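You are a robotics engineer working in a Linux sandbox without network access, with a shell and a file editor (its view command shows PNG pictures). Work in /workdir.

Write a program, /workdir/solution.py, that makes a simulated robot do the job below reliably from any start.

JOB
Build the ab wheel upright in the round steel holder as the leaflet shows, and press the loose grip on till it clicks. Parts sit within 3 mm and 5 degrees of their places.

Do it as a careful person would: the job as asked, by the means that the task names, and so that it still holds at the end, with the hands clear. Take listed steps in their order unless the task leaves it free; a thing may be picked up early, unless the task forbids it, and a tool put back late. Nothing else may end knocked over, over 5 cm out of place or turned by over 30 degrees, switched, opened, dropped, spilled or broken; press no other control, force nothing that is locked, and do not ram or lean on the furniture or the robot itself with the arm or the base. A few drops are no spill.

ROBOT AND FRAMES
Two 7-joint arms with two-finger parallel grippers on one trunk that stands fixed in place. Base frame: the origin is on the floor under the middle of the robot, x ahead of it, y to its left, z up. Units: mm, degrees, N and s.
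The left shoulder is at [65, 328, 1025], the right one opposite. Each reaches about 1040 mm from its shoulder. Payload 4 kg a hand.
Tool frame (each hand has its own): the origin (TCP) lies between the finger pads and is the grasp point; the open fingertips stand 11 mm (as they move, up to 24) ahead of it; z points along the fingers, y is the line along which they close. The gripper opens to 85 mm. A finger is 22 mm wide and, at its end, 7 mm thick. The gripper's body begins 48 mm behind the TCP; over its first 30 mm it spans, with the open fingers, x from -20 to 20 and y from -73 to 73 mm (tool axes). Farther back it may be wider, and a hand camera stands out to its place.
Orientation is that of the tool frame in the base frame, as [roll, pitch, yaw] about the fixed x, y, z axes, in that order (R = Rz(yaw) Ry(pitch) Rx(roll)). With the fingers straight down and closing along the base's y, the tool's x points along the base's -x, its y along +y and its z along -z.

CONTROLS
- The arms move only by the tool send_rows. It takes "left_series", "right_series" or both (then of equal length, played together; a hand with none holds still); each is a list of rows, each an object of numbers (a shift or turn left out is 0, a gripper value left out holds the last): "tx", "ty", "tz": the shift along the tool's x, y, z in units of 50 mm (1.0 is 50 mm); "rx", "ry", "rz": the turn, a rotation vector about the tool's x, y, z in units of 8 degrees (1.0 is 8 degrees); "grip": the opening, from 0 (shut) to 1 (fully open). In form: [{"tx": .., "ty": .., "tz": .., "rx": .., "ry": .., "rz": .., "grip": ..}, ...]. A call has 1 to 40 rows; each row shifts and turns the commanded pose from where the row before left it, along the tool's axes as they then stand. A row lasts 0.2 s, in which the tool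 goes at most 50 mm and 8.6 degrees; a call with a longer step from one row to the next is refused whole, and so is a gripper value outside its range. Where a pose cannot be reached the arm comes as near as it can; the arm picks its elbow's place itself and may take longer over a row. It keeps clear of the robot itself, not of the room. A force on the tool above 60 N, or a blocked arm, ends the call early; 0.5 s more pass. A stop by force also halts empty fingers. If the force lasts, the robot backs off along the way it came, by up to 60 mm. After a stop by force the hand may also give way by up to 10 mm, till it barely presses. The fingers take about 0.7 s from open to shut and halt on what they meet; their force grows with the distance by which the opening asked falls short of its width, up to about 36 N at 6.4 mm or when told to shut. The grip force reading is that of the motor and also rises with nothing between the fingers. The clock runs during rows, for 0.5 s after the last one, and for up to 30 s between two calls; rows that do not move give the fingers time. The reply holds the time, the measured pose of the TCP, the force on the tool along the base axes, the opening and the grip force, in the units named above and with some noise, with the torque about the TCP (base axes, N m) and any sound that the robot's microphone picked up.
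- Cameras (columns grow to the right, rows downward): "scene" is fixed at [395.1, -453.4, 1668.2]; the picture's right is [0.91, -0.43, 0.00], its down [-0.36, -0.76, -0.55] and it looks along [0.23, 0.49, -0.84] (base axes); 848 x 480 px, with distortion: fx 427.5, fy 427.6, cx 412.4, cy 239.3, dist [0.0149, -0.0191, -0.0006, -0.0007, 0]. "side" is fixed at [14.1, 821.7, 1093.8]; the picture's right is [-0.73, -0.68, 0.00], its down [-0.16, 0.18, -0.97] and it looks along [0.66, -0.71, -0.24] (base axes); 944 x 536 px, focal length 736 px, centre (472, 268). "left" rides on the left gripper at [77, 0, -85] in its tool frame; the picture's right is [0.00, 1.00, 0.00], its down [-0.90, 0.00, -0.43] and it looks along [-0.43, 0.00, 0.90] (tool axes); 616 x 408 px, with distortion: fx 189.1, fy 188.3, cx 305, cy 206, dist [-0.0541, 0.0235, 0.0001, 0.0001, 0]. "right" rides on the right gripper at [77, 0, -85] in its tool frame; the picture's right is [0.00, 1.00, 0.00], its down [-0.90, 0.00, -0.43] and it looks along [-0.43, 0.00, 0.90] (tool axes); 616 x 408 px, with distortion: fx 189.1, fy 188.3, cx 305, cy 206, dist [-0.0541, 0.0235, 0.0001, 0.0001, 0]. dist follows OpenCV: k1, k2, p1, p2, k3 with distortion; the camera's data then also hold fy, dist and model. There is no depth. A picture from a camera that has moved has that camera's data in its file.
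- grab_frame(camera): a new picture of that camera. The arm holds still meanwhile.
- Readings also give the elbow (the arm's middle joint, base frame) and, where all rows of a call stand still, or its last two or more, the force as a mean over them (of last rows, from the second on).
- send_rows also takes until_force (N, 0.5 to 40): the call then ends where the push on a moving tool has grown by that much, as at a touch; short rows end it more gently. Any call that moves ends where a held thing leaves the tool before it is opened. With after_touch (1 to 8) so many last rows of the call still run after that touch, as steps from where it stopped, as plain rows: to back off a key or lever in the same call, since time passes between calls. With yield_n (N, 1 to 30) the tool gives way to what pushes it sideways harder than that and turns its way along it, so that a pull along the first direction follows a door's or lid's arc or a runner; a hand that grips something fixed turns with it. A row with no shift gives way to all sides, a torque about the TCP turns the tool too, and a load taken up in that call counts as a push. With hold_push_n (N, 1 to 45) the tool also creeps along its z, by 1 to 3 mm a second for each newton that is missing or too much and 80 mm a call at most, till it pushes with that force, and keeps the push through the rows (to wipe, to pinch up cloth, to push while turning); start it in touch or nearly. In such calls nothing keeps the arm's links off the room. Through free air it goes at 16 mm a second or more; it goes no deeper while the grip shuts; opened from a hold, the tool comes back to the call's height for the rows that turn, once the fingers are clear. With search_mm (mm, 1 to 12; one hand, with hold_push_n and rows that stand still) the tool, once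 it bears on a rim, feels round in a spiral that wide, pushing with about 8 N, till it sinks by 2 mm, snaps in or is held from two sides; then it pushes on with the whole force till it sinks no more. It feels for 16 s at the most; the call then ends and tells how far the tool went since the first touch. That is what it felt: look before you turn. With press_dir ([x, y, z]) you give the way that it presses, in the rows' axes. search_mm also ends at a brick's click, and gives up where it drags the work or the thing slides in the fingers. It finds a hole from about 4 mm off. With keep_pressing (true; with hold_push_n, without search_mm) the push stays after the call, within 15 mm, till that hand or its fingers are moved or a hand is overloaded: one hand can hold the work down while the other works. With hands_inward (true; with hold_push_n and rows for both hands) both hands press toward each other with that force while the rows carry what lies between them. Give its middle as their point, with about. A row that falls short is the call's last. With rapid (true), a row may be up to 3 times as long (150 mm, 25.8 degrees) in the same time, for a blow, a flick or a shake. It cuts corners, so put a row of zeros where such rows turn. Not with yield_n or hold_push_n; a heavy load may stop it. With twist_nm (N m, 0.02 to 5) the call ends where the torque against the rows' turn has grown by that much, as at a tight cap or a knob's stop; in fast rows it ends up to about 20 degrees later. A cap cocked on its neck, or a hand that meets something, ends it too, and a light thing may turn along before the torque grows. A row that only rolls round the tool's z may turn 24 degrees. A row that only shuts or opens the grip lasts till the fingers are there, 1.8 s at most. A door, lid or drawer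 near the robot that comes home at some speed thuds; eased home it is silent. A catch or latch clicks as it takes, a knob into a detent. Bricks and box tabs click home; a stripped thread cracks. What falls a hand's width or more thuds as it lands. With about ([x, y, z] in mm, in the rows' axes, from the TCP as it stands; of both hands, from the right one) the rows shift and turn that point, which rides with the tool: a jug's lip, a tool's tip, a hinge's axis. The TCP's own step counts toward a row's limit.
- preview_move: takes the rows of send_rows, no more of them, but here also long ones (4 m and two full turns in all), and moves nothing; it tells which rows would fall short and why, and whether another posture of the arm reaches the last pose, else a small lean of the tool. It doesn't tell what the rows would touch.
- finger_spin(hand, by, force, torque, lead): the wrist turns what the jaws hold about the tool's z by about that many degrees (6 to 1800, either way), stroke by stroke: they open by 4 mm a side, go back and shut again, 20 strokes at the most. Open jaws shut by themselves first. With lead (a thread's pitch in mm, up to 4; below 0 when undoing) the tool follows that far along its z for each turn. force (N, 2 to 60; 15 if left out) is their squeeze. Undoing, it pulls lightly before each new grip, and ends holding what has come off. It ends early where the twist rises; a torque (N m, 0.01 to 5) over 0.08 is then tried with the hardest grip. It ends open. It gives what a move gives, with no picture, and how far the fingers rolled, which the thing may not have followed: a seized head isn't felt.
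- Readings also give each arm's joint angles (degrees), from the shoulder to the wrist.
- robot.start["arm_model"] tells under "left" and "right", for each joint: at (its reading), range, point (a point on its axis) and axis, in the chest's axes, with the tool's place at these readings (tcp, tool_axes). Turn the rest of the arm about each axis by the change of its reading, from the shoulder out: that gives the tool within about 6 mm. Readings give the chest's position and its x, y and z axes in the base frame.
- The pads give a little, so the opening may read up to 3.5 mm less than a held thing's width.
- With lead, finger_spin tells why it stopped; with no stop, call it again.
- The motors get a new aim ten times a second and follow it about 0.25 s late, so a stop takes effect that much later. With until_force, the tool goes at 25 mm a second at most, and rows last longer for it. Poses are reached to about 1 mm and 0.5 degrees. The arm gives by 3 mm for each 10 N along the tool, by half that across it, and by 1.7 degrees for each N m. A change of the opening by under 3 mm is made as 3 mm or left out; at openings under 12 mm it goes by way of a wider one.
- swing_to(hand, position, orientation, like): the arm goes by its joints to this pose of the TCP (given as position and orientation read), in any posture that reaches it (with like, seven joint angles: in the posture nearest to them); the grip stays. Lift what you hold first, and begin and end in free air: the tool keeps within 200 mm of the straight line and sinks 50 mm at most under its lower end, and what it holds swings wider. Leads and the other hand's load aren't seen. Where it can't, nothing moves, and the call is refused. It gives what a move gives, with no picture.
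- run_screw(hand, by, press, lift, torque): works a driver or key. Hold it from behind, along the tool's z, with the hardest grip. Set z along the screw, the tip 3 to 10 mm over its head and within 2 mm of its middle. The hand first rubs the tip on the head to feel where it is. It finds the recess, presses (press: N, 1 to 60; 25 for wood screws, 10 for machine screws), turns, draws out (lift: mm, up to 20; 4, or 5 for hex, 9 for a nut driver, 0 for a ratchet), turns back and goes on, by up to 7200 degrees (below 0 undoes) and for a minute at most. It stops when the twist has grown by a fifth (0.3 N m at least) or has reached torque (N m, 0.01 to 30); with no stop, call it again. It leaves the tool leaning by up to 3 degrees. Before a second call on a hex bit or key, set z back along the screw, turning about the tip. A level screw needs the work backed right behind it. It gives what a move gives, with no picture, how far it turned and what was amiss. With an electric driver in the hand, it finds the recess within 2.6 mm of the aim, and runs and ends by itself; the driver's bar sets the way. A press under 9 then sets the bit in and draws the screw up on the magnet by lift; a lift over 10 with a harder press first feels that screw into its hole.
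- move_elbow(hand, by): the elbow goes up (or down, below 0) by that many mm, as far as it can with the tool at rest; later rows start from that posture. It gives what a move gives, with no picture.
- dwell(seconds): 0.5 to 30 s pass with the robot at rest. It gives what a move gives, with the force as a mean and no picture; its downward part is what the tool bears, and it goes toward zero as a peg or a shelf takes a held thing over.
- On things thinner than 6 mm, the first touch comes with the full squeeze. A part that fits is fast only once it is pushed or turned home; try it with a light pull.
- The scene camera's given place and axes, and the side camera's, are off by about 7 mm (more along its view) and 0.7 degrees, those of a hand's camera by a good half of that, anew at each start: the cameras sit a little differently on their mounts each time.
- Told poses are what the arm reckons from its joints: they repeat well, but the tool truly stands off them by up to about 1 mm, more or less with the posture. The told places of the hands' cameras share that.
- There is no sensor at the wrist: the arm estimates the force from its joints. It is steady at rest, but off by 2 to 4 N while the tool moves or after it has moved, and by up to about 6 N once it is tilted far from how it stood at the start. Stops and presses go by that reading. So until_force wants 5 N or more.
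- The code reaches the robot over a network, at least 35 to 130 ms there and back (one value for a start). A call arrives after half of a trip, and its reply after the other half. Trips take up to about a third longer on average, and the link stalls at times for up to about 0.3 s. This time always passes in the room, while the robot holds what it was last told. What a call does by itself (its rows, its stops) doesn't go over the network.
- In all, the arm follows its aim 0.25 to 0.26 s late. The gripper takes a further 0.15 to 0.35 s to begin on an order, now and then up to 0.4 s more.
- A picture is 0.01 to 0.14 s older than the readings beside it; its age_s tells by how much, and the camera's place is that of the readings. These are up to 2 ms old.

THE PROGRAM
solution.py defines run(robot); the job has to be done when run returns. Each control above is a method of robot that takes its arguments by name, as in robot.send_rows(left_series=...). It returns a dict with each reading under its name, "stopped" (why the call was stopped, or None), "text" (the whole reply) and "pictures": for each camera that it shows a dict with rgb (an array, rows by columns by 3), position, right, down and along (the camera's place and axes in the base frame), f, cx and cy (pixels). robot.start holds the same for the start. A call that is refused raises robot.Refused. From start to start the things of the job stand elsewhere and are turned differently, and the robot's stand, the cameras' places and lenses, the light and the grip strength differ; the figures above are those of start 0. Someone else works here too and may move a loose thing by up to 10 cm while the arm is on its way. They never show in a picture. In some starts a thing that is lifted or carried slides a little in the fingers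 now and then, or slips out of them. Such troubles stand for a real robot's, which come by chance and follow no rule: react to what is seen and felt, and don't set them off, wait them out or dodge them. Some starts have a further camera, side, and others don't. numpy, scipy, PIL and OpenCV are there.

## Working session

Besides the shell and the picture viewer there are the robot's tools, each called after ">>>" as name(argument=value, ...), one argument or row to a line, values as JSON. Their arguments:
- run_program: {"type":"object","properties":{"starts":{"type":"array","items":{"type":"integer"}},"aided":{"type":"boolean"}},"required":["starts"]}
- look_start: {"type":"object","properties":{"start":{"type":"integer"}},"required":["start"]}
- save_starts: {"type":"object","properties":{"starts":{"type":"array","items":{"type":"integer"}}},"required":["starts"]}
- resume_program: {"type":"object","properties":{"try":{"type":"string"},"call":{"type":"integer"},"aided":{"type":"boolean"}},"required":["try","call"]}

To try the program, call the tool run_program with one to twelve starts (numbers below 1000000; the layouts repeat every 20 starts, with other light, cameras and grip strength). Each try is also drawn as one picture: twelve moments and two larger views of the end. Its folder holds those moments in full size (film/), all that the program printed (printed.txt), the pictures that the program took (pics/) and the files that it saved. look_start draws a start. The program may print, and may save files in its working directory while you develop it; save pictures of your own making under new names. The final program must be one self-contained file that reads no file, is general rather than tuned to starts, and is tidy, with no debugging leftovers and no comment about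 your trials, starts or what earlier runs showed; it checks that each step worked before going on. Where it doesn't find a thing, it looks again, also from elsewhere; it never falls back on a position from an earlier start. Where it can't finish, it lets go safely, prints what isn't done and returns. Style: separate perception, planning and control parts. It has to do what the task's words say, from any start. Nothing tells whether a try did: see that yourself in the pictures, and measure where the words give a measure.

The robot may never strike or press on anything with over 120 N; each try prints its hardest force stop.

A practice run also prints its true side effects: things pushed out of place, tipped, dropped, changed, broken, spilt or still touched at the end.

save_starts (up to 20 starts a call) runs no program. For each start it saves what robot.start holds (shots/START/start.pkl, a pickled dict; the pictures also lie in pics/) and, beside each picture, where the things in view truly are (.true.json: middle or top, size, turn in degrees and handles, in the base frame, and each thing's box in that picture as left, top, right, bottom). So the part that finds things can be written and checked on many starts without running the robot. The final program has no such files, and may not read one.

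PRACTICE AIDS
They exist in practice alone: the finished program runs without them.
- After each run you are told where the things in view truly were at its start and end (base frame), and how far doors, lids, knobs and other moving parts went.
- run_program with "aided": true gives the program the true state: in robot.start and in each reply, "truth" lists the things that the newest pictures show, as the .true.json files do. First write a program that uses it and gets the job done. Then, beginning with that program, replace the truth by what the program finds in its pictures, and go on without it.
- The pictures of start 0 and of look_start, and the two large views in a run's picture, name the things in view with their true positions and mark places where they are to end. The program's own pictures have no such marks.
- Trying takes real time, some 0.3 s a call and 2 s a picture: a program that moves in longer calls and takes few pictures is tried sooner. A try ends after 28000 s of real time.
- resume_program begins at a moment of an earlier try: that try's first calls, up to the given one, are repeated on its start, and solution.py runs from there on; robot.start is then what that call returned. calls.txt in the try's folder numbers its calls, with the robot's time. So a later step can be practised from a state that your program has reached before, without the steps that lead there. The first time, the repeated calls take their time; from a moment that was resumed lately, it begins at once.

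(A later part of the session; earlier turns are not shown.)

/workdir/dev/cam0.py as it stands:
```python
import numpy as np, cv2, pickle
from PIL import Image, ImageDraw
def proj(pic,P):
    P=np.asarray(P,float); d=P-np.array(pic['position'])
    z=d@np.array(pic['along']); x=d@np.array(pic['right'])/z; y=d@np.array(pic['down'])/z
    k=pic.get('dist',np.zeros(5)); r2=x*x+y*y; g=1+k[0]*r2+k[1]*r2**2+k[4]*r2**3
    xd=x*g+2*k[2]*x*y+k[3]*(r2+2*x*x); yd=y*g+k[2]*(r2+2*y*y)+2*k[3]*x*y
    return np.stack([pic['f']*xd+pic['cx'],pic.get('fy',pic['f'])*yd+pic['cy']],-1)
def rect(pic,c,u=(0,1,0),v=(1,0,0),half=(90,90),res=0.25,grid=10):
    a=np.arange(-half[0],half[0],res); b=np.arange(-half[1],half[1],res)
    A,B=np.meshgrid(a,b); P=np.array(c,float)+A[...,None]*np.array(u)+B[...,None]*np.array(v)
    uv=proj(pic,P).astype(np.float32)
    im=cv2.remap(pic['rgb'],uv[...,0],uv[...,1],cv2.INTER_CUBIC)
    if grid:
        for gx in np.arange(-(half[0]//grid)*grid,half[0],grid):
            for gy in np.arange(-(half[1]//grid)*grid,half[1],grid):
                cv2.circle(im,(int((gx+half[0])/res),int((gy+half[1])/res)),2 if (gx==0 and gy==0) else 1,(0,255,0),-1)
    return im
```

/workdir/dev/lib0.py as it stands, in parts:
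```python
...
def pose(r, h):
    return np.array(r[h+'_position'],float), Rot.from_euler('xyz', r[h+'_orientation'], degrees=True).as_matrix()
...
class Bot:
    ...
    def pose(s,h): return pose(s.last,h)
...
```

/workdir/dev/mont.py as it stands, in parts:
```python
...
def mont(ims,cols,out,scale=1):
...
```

>>> resume_program(
  try="005_start0",
  call=81,
  aided=true,
)

```text
start 0: the program ran to its end; ended at 244 s after 79 calls; force stops 0; side effects: none; picture: runs/006_start0/film.png
truly, at the start (base frame, mm): steel axle holder middle [584.0, 102.0, 791.0], turned -100.0 degrees; ab wheel axle middle [652.0, 384.0, 789.0], turned 0.0 degrees; collar middle [565.0, 481.0, 771.0], turned -90.0 degrees; spoked wheel middle [527.0, 345.0, 777.0], turned -90.0 degrees; spacer middle [485.0, 479.0, 771.0], turned -90.0 degrees; spoked wheel middle [533.0, -116.0, 777.0], turned -90.0 degrees; collar middle [571.0, -253.0, 771.0], turned -90.0 degrees; loose foam grip middle [491.0, -253.0, 814.0], turned -90.0 degrees; left ab wheel parts tray middle [565.0, 385.0, 774.0], turned -90.0 degrees; right ab wheel parts tray middle [571.0, -161.0, 772.0], turned -90.0 degrees
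truly, at the end (base frame, mm): steel axle holder middle [584.0, 102.0, 791.0], turned -100.0 degrees; ab wheel axle middle [584.0, 102.0, 895.0], turned -68.0 degrees; collar middle [583.0, 102.0, 882.0], turned -98.0 degrees; spoked wheel middle [584.0, 101.0, 902.0], turned -125.0 degrees; spacer middle [584.0, 102.0, 922.0], turned -85.0 degrees; spoked wheel middle [584.0, 102.0, 942.0], turned -55.0 degrees; collar middle [584.0, 102.0, 962.0], turned -127.0 degrees; loose foam grip middle [491.0, -253.0, 814.0], turned -90.0 degrees; left ab wheel parts tray middle [565.0, 385.0, 774.0], turned -90.0 degrees; right ab wheel parts tray middle [571.0, -161.0, 772.0], turned -90.0 degrees; ab wheel leaflet middle [917.0, 56.0, 893.0], turned -74.0 degrees
truly, parts that move: table box left latch turns from 0 (shut) to 150 (open) degrees: 148 at the start, 148 to 148 on the way, 148 at the end
]
   truth loose foam grip_eng loose foam grip [491.0, -253.0, 814.0] -90.0 0 [764.0, 865.0]
press t 230.6 right [580.0, 95.2, 1041.1] [179.9, -45.2, 65.1] F [-1.1, -1.7, 3.4] T [-0.21, -0.05, 0.11] w 0.0 gf 26.2 stop None
[] ['stopped', 'text', 't', 'chest position', 'chest axes', 'truth', 'pictures']
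press t 231.7 right [579.9, 95.4, 1041.1] [179.7, -45.0, 65.1] F [-1.4, -2.1, 4.7] T [-0.18, -0.11, 0.1] w 0.0 gf 26.2 stop None
[] ['stopped', 'text', 't', 'chest position', 'chest axes', 'truth', 'pictures']
press t 232.9 right [579.9, 95.3, 1041.1] [179.6, -45.1, 65.2] F [-1.4, -2.6, 7.2] T [-0.16, -0.12, 0.08] w 0.0 gf 26.4 stop None
[] ['stopped', 'text', 't', 'chest position', 'chest axes', 'truth', 'pictures']
press t 234.0 right [580.1, 95.2, 1041.1] [-179.9, -45.2, 64.9] F [-1.9, -2.2, 9.8] T [-0.24, -0.14, 0.04] w 0.0 gf 26.0 stop None
[] ['stopped', 'text', 't', 'chest position', 'chest axes', 'truth', 'pictures']
press t 235.1 right [580.0, 95.7, 1040.9] [180.0, -45.3, 65.0] F [-1.6, -2.6, 11.1] T [-0.16, -0.15, 0.05] w 0.0 gf 25.6 stop None
[] ['stopped', 'text', 't', 'chest position', 'chest axes', 'truth', 'pictures']
press t 236.3 right [579.9, 95.3, 1040.9] [179.9, -45.1, 65.0] F [-1.6, -2.2, 12.9] T [-0.12, -0.23, -0.05] w 0.0 gf 25.7 stop None
[] ['stopped', 'text', 't', 'chest position', 'chest axes', 'truth', 'pictures']
press t 237.4 right [580.1, 95.5, 1040.8] [179.8, -45.2, 65.1] F [-1.9, -2.2, 15.4] T [-0.14, -0.2, -0.05] w 0.0 gf 26.4 stop None
[] ['stopped', 'text', 't', 'chest position', 'chest axes', 'truth', 'pictures']
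press t 238.6 right [579.8, 95.9, 1040.9] [-179.9, -44.8, 64.9] F [-2.3, -2.6, 16.6] T [-0.07, -0.23, -0.04] w 0.0 gf 25.6 stop None
[] ['stopped', 'text', 't', 'chest position', 'chest axes', 'truth', 'pictures']
press t 239.7 right [579.5, 96.2, 1040.8] [-179.8, -45.3, 64.8] F [-1.4, -2.5, 17.7] T [0.13, -0.28, 0.0] w 0.0 gf 25.6 stop None
[] ['stopped', 'text', 't', 'chest position', 'chest axes', 'truth', 'pictures']
   truth loose foam grip_pressed ab wheel axle [584.0, 103.0, 895.0] -68.0 0 [774.0, 1017.0]
   truth loose foam grip_pressed loose foam grip [491.0, -253.0, 814.0] -90.0 0 [764.0, 865.0]
back t 243.6 right [554.1, 37.3, 1090.6] [-179.3, -44.3, 64.5] F [-1.4, 0.1, -1.4] T [-0.17, -0.12, -0.11] w 60.9 gf 0.1 stop None
   truth loose foam grip_done ab wheel axle [584.0, 102.0, 895.0] -68.0 0 [774.0, 1017.0]
   truth loose foam grip_done loose foam grip [491.0, -253.0, 814.0] -90.0 0 [764.0, 865.0]
```

```bash
cd /workdir; grep -v "^   truth" runs/006_start0/printed.txt | sed -n 2,40p | cut -c1-230; python3 -c "
import sys; sys.path.insert(0,'dev')
from cam0 import *; from mont import mont
L={e['tag']:e for e in pickle.load(open('runs/006_start0/log.pkl','rb'))}
mont([L[t]['pic']['rgb'] for t in ['grip_hover','grip_held','grip_obs']],3,'v/m.png')
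"
```

```text
over t 144.6 right [493.9, -138.4, 917.7] [-180.0, -30.3, 30.0] F [-0.6, 0.3, -0.4] T [-0.27, -0.07, -0.1] w 20.4 gf 0.1 stop None
at t 148.3 right [492.4, -139.5, 797.6] [-179.9, -29.7, 29.9] F [-0.1, -0.7, 0.4] T [-0.08, 0.06, 0.05] w 20.4 gf 0.1 stop None
shut t 149.5 right [492.3, -139.6, 797.6] [-180.0, -29.7, 30.0] F [0.2, -0.5, 0.3] T [-0.19, 0.05, 0.06] w 10.0 gf 35.6 stop None
up t 153.1 right [493.4, -138.7, 1079.7] [180.0, -29.5, 29.9] F [0.0, 0.7, -3.1] T [-0.22, 0.01, -0.06] w 10.0 gf 35.7 stop None
above t 155.2 right [564.9, 60.8, 1094.6] [179.8, -30.1, 65.0] F [-0.2, -0.5, -3.1] T [-0.09, -0.24, 0.05] w 10.0 gf 36.0 stop None
engaged t 160.8 right [564.6, 59.4, 1023.5] [-179.8, -30.0, 65.1] F [0.1, 1.2, -1.2] T [-0.42, 0.04, 0.17] w 10.0 gf 35.9 stop None
seat t 163.8 right [564.6, 60.1, 965.9] [-179.8, -30.0, 65.1] F [0.4, -0.1, -2.2] T [-0.23, 0.04, 0.3] w 10.0 gf 35.4 stop None
back t 166.5 right [549.8, 28.4, 1027.0] [-179.8, -30.0, 65.1] F [-0.9, 0.4, -3.6] T [0.01, -0.29, -0.02] w 20.4 gf 0.1 stop None
over t 172.9 right [572.8, -263.0, 910.2] [-179.9, -44.8, 104.7] F [-2.1, 1.2, -2.0] T [-0.35, -0.25, 0.06] w 54.4 gf 0.1 stop None
at t 175.4 right [573.6, -261.4, 790.5] [-179.7, -44.8, 104.6] F [-1.3, -0.4, -2.9] T [0.18, -0.07, -0.01] w 54.4 gf 0.0 stop None
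shut t 178.0 right [573.7, -260.8, 791.1] [-179.7, -44.8, 104.6] F [-1.1, -0.3, -3.3] T [0.19, -0.09, -0.01] w 36.0 gf 35.6 stop None
up t 181.0 right [572.8, -261.1, 1080.2] [-179.7, -44.7, 104.6] F [-0.3, 1.1, -3.0] T [-0.21, -0.19, -0.06] w 36.0 gf 35.9 stop None
above t 183.9 right [581.7, 94.4, 1087.1] [179.8, -45.3, 65.0] F [-1.9, 0.9, -1.4] T [-0.23, -0.38, -0.14] w 36.0 gf 35.9 stop None
engaged t 188.7 right [580.5, 93.9, 1025.2] [-179.9, -44.9, 64.9] F [-1.8, 0.7, 0.6] T [-0.49, -0.02, -0.03] w 36.0 gf 35.8 stop None
seat t 190.8 right [581.2, 95.1, 985.0] [-179.9, -44.8, 64.9] F [-0.6, -1.1, 0.0] T [-0.36, -0.08, 0.2] w 36.0 gf 36.0 stop None
back t 193.6 right [559.0, 49.8, 1035.2] [-179.9, -44.9, 64.9] F [-1.0, 0.1, -1.6] T [-0.26, -0.16, -0.1] w 49.6 gf 0.0 stop None
over t 200.2 right [435.0, -286.9, 915.7] [-179.7, -44.9, 33.4] F [-1.6, 0.8, -1.0] T [-0.24, 0.05, -0.11] w 59.7 gf 0.1 stop None
at t 201.4 right [446.6, -282.3, 900.7] [-179.1, -44.8, 32.5] F [-0.9, 0.9, 0.2] T [-0.44, 0.11, -0.02] w 59.7 gf 0.0 stop None
shut t 202.9 right [446.7, -281.6, 900.5] [-179.3, -44.4, 32.6] F [-0.7, 1.1, 0.2] T [-0.51, 0.1, -0.04] w 0.0 gf 29.0 stop None
up t 206.1 right [482.4, -257.7, 1120.1] [-179.2, -44.4, 32.6] F [-0.9, 0.1, 0.2] T [-0.23, 0.01, -0.05] w 0.0 gf 28.1 stop None
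above t 209.4 right [579.9, 95.0, 1130.5] [179.8, -45.0, 65.1] F [-1.1, -1.0, -1.0] T [-0.03, -0.18, 0.07] w 0.0 gf 29.3 stop None
target [ 580.41396514   94.30972342 1097.48528137]
above t 210.8 right [581.6, 93.8, 1097.4] [179.9, -45.1, 65.0] F [-0.7, -0.3, -0.8] T [-0.24, -0.08, 0.1] w 0.0 gf 28.7 stop None
above t 211.5 right [580.3, 94.1, 1097.2] [179.9, -45.0, 65.0] F [0.1, -0.5, -1.6] T [-0.12, -0.02, 0.14] w 0.0 gf 28.8 stop None
above t 212.2 right [580.3, 94.1, 1097.3] [179.9, -45.0, 65.0] F [0.0, -0.6, -1.6] T [-0.12, -0.04, 0.15] w 0.0 gf 28.2 stop None
above t 213.0 right [580.2, 94.3, 1098.3] [179.9, -45.0, 65.0] F [0.0, -0.3, -1.9] T [-0.13, -0.03, 0.1] w 0.0 gf 28.9 stop None
zero t 213.7 right [580.2, 94.3, 1098.4] [179.9, -45.0, 65.0] F [0.0, -0.3, -2.0] T [-0.11, -0.02, 0.09] w 0.0 gf 28.5 stop None
zero t 214.4 right [580.3, 94.3, 1098.3] [179.9, -45.0, 65.0] F [-0.1, -0.3, -2.0] T [-0.12, -0.04, 0.08] w 0.0 gf 29.2 stop None
zero t 215.2 right [580.3, 94.3, 1098.3] [179.9, -45.0, 65.0] F [-0.1, -0.4, -2.0] T [-0.12, -0.01, 0.08] w 0.0 gf 28.8 stop None
0.3 t 215.9 right [580.3, 94.3, 1098.3] [179.9, -45.0, 65.0] F [0.1, -0.4, -2.0] T [-0.11, -0.02, 0.09] w 0.0 gf 28.9 stop None
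0.3 t 216.7 right [580.3, 94.3, 1098.3] [179.9, -45.0, 65.0] F [-0.1, -0.2, -1.9] T [-0.14, -0.02, 0.07] w 0.0 gf 29.1 stop None
0.3 t 217.4 right [580.3, 94.3, 1098.3] [179.9, -45.0, 65.0] F [0.1, -0.3, -2.0] T [-0.12, -0.02, 0.09] w 0.0 gf 28.7 stop None
0.3 t 218.2 right [581.3, 94.0, 1098.3] [179.9, -45.0, 65.0] F [-0.1, -0.5, -1.9] T [-0.13, -0.01, 0.1] w 0.0 gf 28.3 stop None
above t 218.9 right [580.8, 94.0, 1097.1] [179.9, -45.0, 65.5] F [-0.1, -0.2, -1.5] T [-0.17, -0.05, 0.05] w 0.0 gf 29.0 stop None
above t 219.6 right [580.6, 94.1, 1097.0] [-179.3, -45.0, 64.4] F [-0.2, -0.3, -1.4] T [-0.2, -0.04, 0.07] w 0.0 gf 28.6 stop None
engaged t 229.4 right [579.7, 95.3, 1041.2] [-180.0, -45.0, 65.0] F [-1.4, -1.5, 0.7] T [-0.21, -0.06, 0.1] w 0.0 gf 28.4 stop stopped in row 32 (right hand): the force on the tool changed by as much as was asked; the commanded po
t: 229.4
left_position: [533.2, 231.8, 1029.7]
left_orientation: [179.5, -55.1, -64.7]
```

View /workdir/v/m.png

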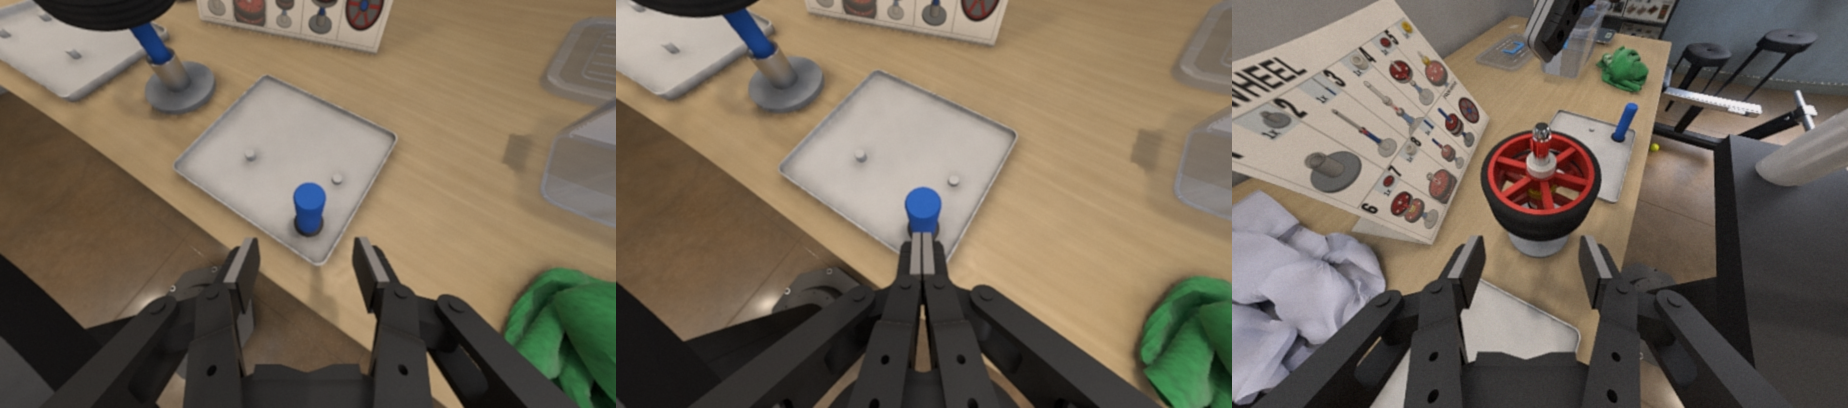

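```bash
cd /workdir; grep -h "stopped in" runs/006_start0/printed.txt | cut -c130-500 | head -3; python3 -c "
import sys,json,glob; sys.path.insert(0,'dev')
from cam0 import *; from mont import mont; from lib0 import pose
np.set_printoptions(precision=2,suppress=True)
ims=[]
for s in range(20):
    st=pickle.load(open(f'shots/{s}/start.pkl','rb'))
    H=[t for t in json.load(open(f'shots/{s}/pics/000_scene.true.json'))['things']+json.load(open(f'shots/{s}/pics/000_right.true.json'))['things'] if 'holder' in t['name']][0]['centre']
    if s<8:
      for h in ('left','right'):
        p,R=pose(st,h); c=st['pictures'][h]
        print(s,h,R.T@(c['position']-p),R.T@c['along'],c['f'],c['cx'],c['cy'],c.get('dist'),c['rgb'].shape, list(c.keys())[7:])
    im=rect(st['pictures']['scene'],[H[0]+100,H[1],765],u=(0,-1,0),v=(-1,0,0),half=(800,350),res=3.4,grid=0)
    ims.append(im)
mont(ims,4,'v/m.png')
"
```

```text
opped in row 32 (right hand): the force on the tool changed by as much as was asked; the commanded pose now lies on the row's line, as far along as the tool got
0 left [ 76.85  -0.41 -84.03] [-0.43  0.    0.9 ] 189.1 305.0 206.0 [-0.05  0.02  0.    0.    0.  ] (408, 616, 3) ['fy', 'dist', 'model', 'age_s', 'rgb']
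0 right [ 75.4    0.17 -83.4 ] [-0.43  0.    0.9 ] 189.1 305.0 206.0 [-0.05  0.02  0.    0.    0.  ] (408, 616, 3) ['fy', 'dist', 'model', 'age_s', 'rgb']
1 left [ 76.75  -0.7  -84.03] [-0.43 -0.    0.9 ] 189.1 305.0 206.0 [-0.05  0.02  0.    0.    0.  ] (408, 616, 3) ['fy', 'dist', 'model', 'age_s', 'rgb']
1 right [ 75.1  -0.9 -83.4] [-0.43 -0.    0.9 ] 189.1 305.0 206.0 [-0.05  0.02  0.    0.    0.  ] (408, 616, 3) ['fy', 'dist', 'model', 'age_s', 'rgb']
2 left [ 76.75   0.01 -84.23] [-0.43  0.    0.9 ] 189.1 305.0 206.0 [-0.05  0.02  0.    0.    0.  ] (408, 616, 3) ['fy', 'dist', 'model', 'age_s', 'rgb']
2 right [ 75.9    0.27 -83.6 ] [-0.43  0.    0.9 ] 189.1 305.0 206.0 [-0.05  0.02  0.    0.    0.  ] (408, 616, 3) ['fy', 'dist', 'model', 'age_s', 'rgb']
3 left [ 77.3   0.2 -84.4] [-0.43 -0.    0.9 ] 189.1 305.0 206.0 [-0.05  0.02  0.    0.    0.  ] (408, 616, 3) ['fy', 'dist', 'model', 'age_s', 'rgb']
3 right [ 77.46  -0.88 -83.83] [-0.43 -0.    0.9 ] 189.1 305.0 206.0 [-0.05  0.02  0.    0.    0.  ] (408, 616, 3) ['fy', 'dist', 'model', 'age_s', 'rgb']
4 left [ 76.9   0.1 -84.1] [-0.43  0.    0.9 ] 189.1 305.0 206.0 [-0.05  0.02  0.    0.    0.  ] (408, 616, 3) ['fy', 'dist', 'model', 'age_s', 'rgb']
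4 right [ 78.    -0.64 -83.9 ] [-0.43  0.    0.9 ] 189.1 305.0 206.0 [-0.05  0.02  0.    0.    0.  ] (408, 616, 3) ['fy', 'dist', 'model', 'age_s', 'rgb']
5 left [ 77.05  -0.37 -84.03] [-0.43 -0.    0.9 ] 189.1 305.0 206.0 [-0.05  0.02  0.    0.    0.  ] (408, 616, 3) ['fy', 'dist', 'model', 'age_s', 'rgb']
5 right [ 76.6  -1.  -83.3] [-0.43  0.    0.9 ] 189.1 305.0 206.0 [-0.05  0.02  0.    0.    0.  ] (408, 616, 3) ['fy', 'dist', 'model', 'age_s', 'rgb']
6 left [ 77.55   0.16 -84.24] [-0.43 -0.    0.9 ] 189.1 305.0 206.0 [-0.05  0.02  0.    0.    0.  ] (408, 616, 3) ['fy', 'dist', 'model', 'age_s', 'rgb']
6 right [ 77.9   -1.74 -83.1 ] [-0.43 -0.    0.9 ] 189.1 305.0 206.0 [-0.05  0.02  0.    0.    0.  ] (408, 616, 3) ['fy', 'dist', 'model', 'age_s', 'rgb']
7 left [ 77.    -0.07 -84.1 ] [-0.43 -0.    0.9 ] 189.1 305.0 206.0 [-0.05  0.02  0.    0.    0.  ] (408, 616, 3) ['fy', 'dist', 'model', 'age_s', 'rgb']
7 right [ 77.4   -1.12 -83.4 ] [-0.43 -0.    0.9 ] 189.1 305.0 206.0 [-0.05  0.02  0.    0.    0.  ] (408, 616, 3) ['fy', 'dist', 'model', 'age_s', 'rgb']
```

View /workdir/v/m.png

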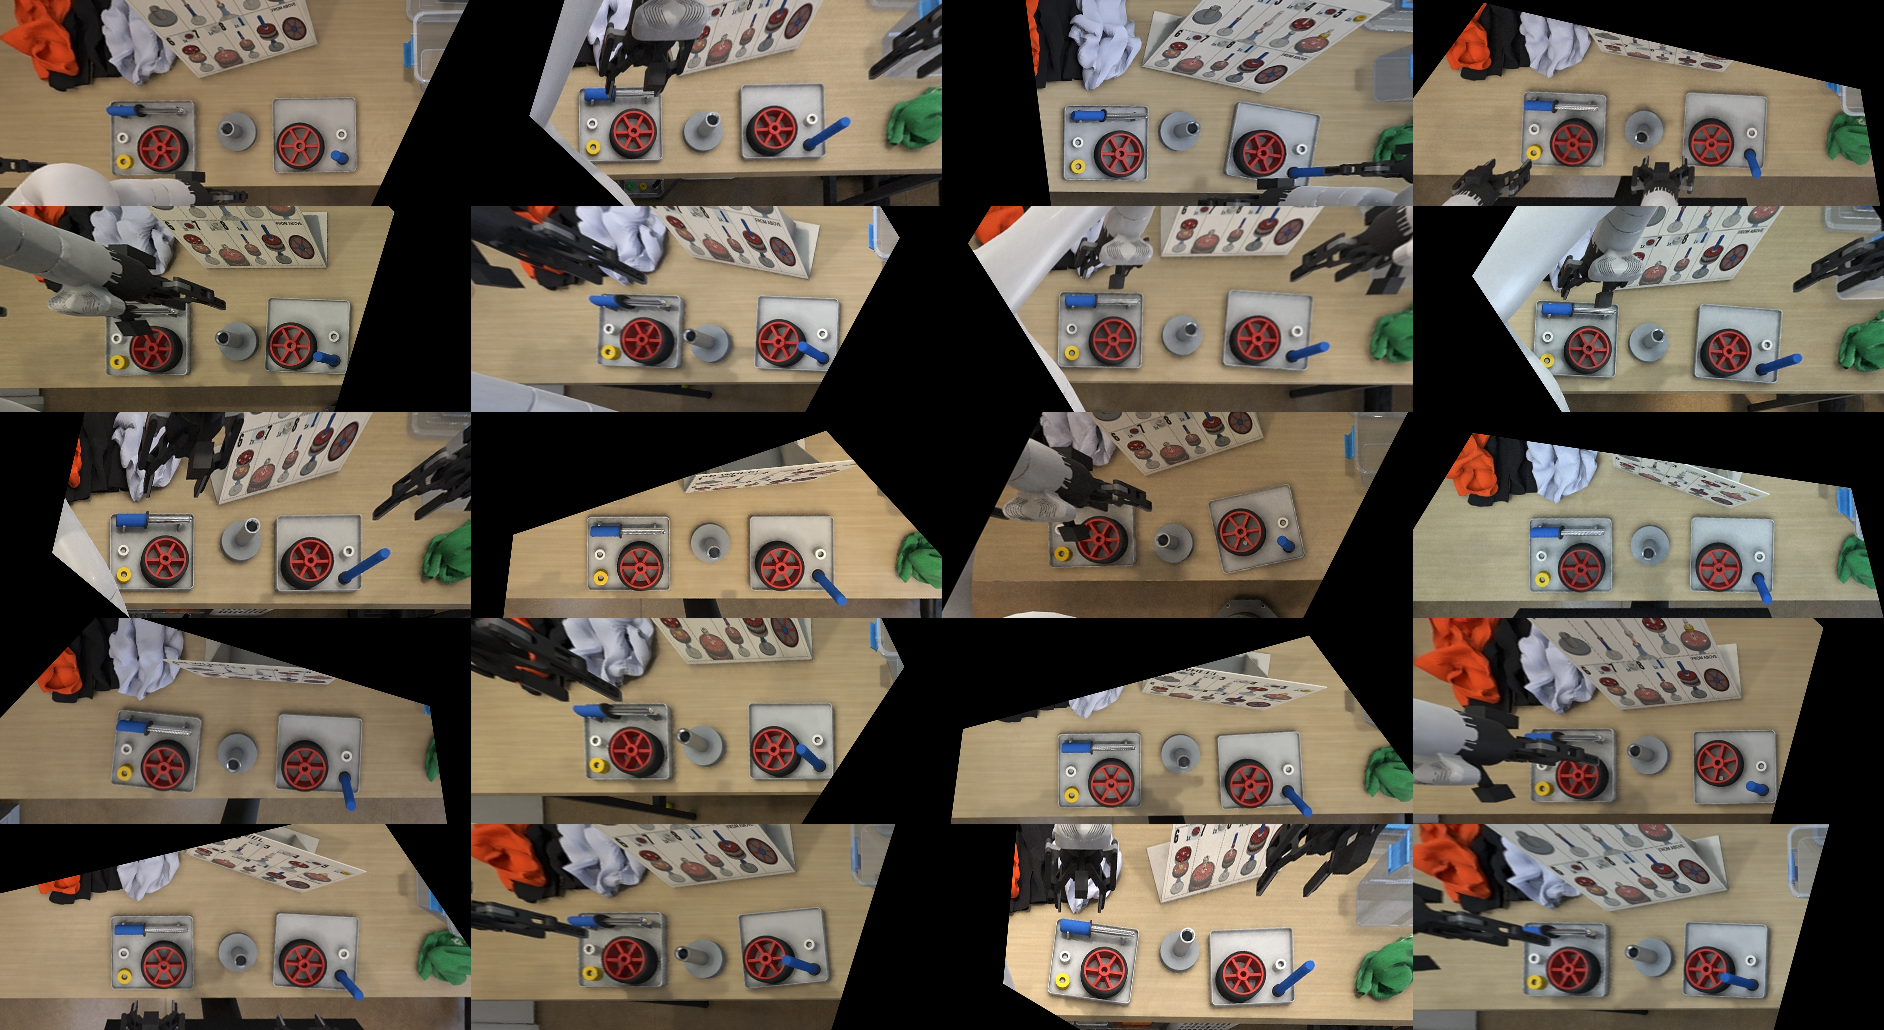

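```bash
cd /workdir; python3 -c "
import sys,json,glob; sys.path.insert(0,'dev')
from cam0 import *; from lib0 import pose
np.set_printoptions(precision=2,suppress=True)
for run in ('002','005','006'):
  for e in pickle.load(open(f'runs/{run}_start0/log.pkl','rb'))[:14]:
    h=e['cam']
    if h not in('left','right') or h+'_position' not in e['r']: continue
    p,R=pose(e['r'],h); c=e['pic']
    print(run,h,e['tag'],R.T@(c['position']-p),(R.T@c['along']).round(4)*100,(R.T@c['right'])*100,c['age_s'])
"
```

```text
005 right survey [ 77.64   0.1  -82.74] [-43.16  -0.04  90.21] [ -0.05 100.     0.02] 0.039
005 left survey [ 76.54   0.38 -83.92] [-43.19  -0.08  90.2 ] [ -0.02 100.     0.07] 0.031
005 left axle_hover [ 77.29  -0.01 -84.11] [-43.12   0.06  90.22] [ -0.1  100.    -0.11] 0.045
005 left axle_held [ 77.41  -0.34 -84.07] [-43.07   0.07  90.25] [ -0.02 100.    -0.09] 0.038
005 left axle_above [ 76.88  -0.2  -83.84] [-43.12   0.17  90.22] [  0.1  100.    -0.14] 0.025
005 right axle_obs [ 76.54   0.62 -82.63] [-43.18  -0.13  90.19] [ -0.05 100.     0.13] 0.05
005 left axle_in [ 76.3   -0.06 -83.82] [-43.15   0.08  90.22] [  0.11 100.01  -0.04] 0.024
005 right axle_free [ 76.68   0.91 -82.62] [-43.17  -0.02  90.21] [ -0.09 100.    -0.02] 0.036
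005 left collar_hover [ 76.41  -0.13 -83.65] [-43.19   0.07  90.19] [  0.11 100.    -0.02] 0.038
005 left collar_held [ 76.59   0.11 -84.21] [-43.04   0.09  90.26] [ 0.01 99.99 -0.09] 0.048
005 left collar_above [ 77.12  -0.08 -84.12] [-43.12   0.14  90.23] [  0.09 100.    -0.11] 0.027
005 left collar_eng [ 77.07   0.23 -83.88] [-43.12   0.1   90.23] [  0.05 100.    -0.09] 0.033
005 left collar_seat [ 76.87   0.19 -83.8 ] [-43.09   0.09  90.24] [  0.11 100.    -0.04] 0.049
005 left collar_done [ 77.07  -0.34 -84.  ] [-43.13   0.1   90.22] [  0.07 100.01  -0.07] 0.026
006 right spoked wheel_hover [ 77.18   0.82 -82.88] [-43.04  -0.05  90.26] [ -0.07 100.     0.01] 0.022
006 right spoked wheel_held [ 77.47   1.   -82.68] [-43.12  -0.08  90.23] [ -0.13 100.     0.03] 0.036
006 right spoked wheel_up [ 77.6    1.11 -82.71] [-43.1   -0.15  90.24] [  0.01 100.     0.18] 0.02
006 right spoked wheel_above [ 76.85   1.76 -83.12] [-43.13  -0.12  90.22] [ -0.01 100.     0.13] 0.02
006 right spoked wheel_eng [ 76.77   1.6  -83.16] [-43.1   -0.19  90.23] [ -0.03 100.     0.2 ] 0.029
006 right spoked wheel_seat [ 76.74   1.65 -82.83] [-43.16  -0.19  90.21] [ -0.06 100.     0.17] 0.033
006 right spoked wheel_done [ 76.59   1.51 -82.86] [-43.03  -0.14  90.27] [ -0.07 100.     0.12] 0.044
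006 right collar_hover [ 75.71   1.59 -84.28] [-43.12  -0.04  90.22] [ -0.15 100.    -0.02] 0.044
006 right collar_held [ 75.67   1.52 -84.12] [-43.04  -0.1   90.27] [ -0.06 100.     0.08] 0.043
006 right collar_above [ 76.36   1.57 -83.16] [-43.11  -0.16  90.23] [ -0.09 100.01   0.14] 0.037
006 right collar_eng [ 76.75   1.63 -83.05] [-43.13  -0.15  90.22] [ -0.05 100.01   0.13] 0.02
006 right collar_seat [ 76.31   1.66 -83.33] [-43.01  -0.19  90.29] [ -0.09 100.     0.17] 0.043
006 right collar_done [ 76.46   1.62 -83.04] [-43.13  -0.03  90.22] [ -0.14 100.    -0.03] 0.041
006 right grip_hover [ 76.86   0.95 -82.66] [-43.05  -0.07  90.26] [ -0.06 100.01   0.04] 0.027
```

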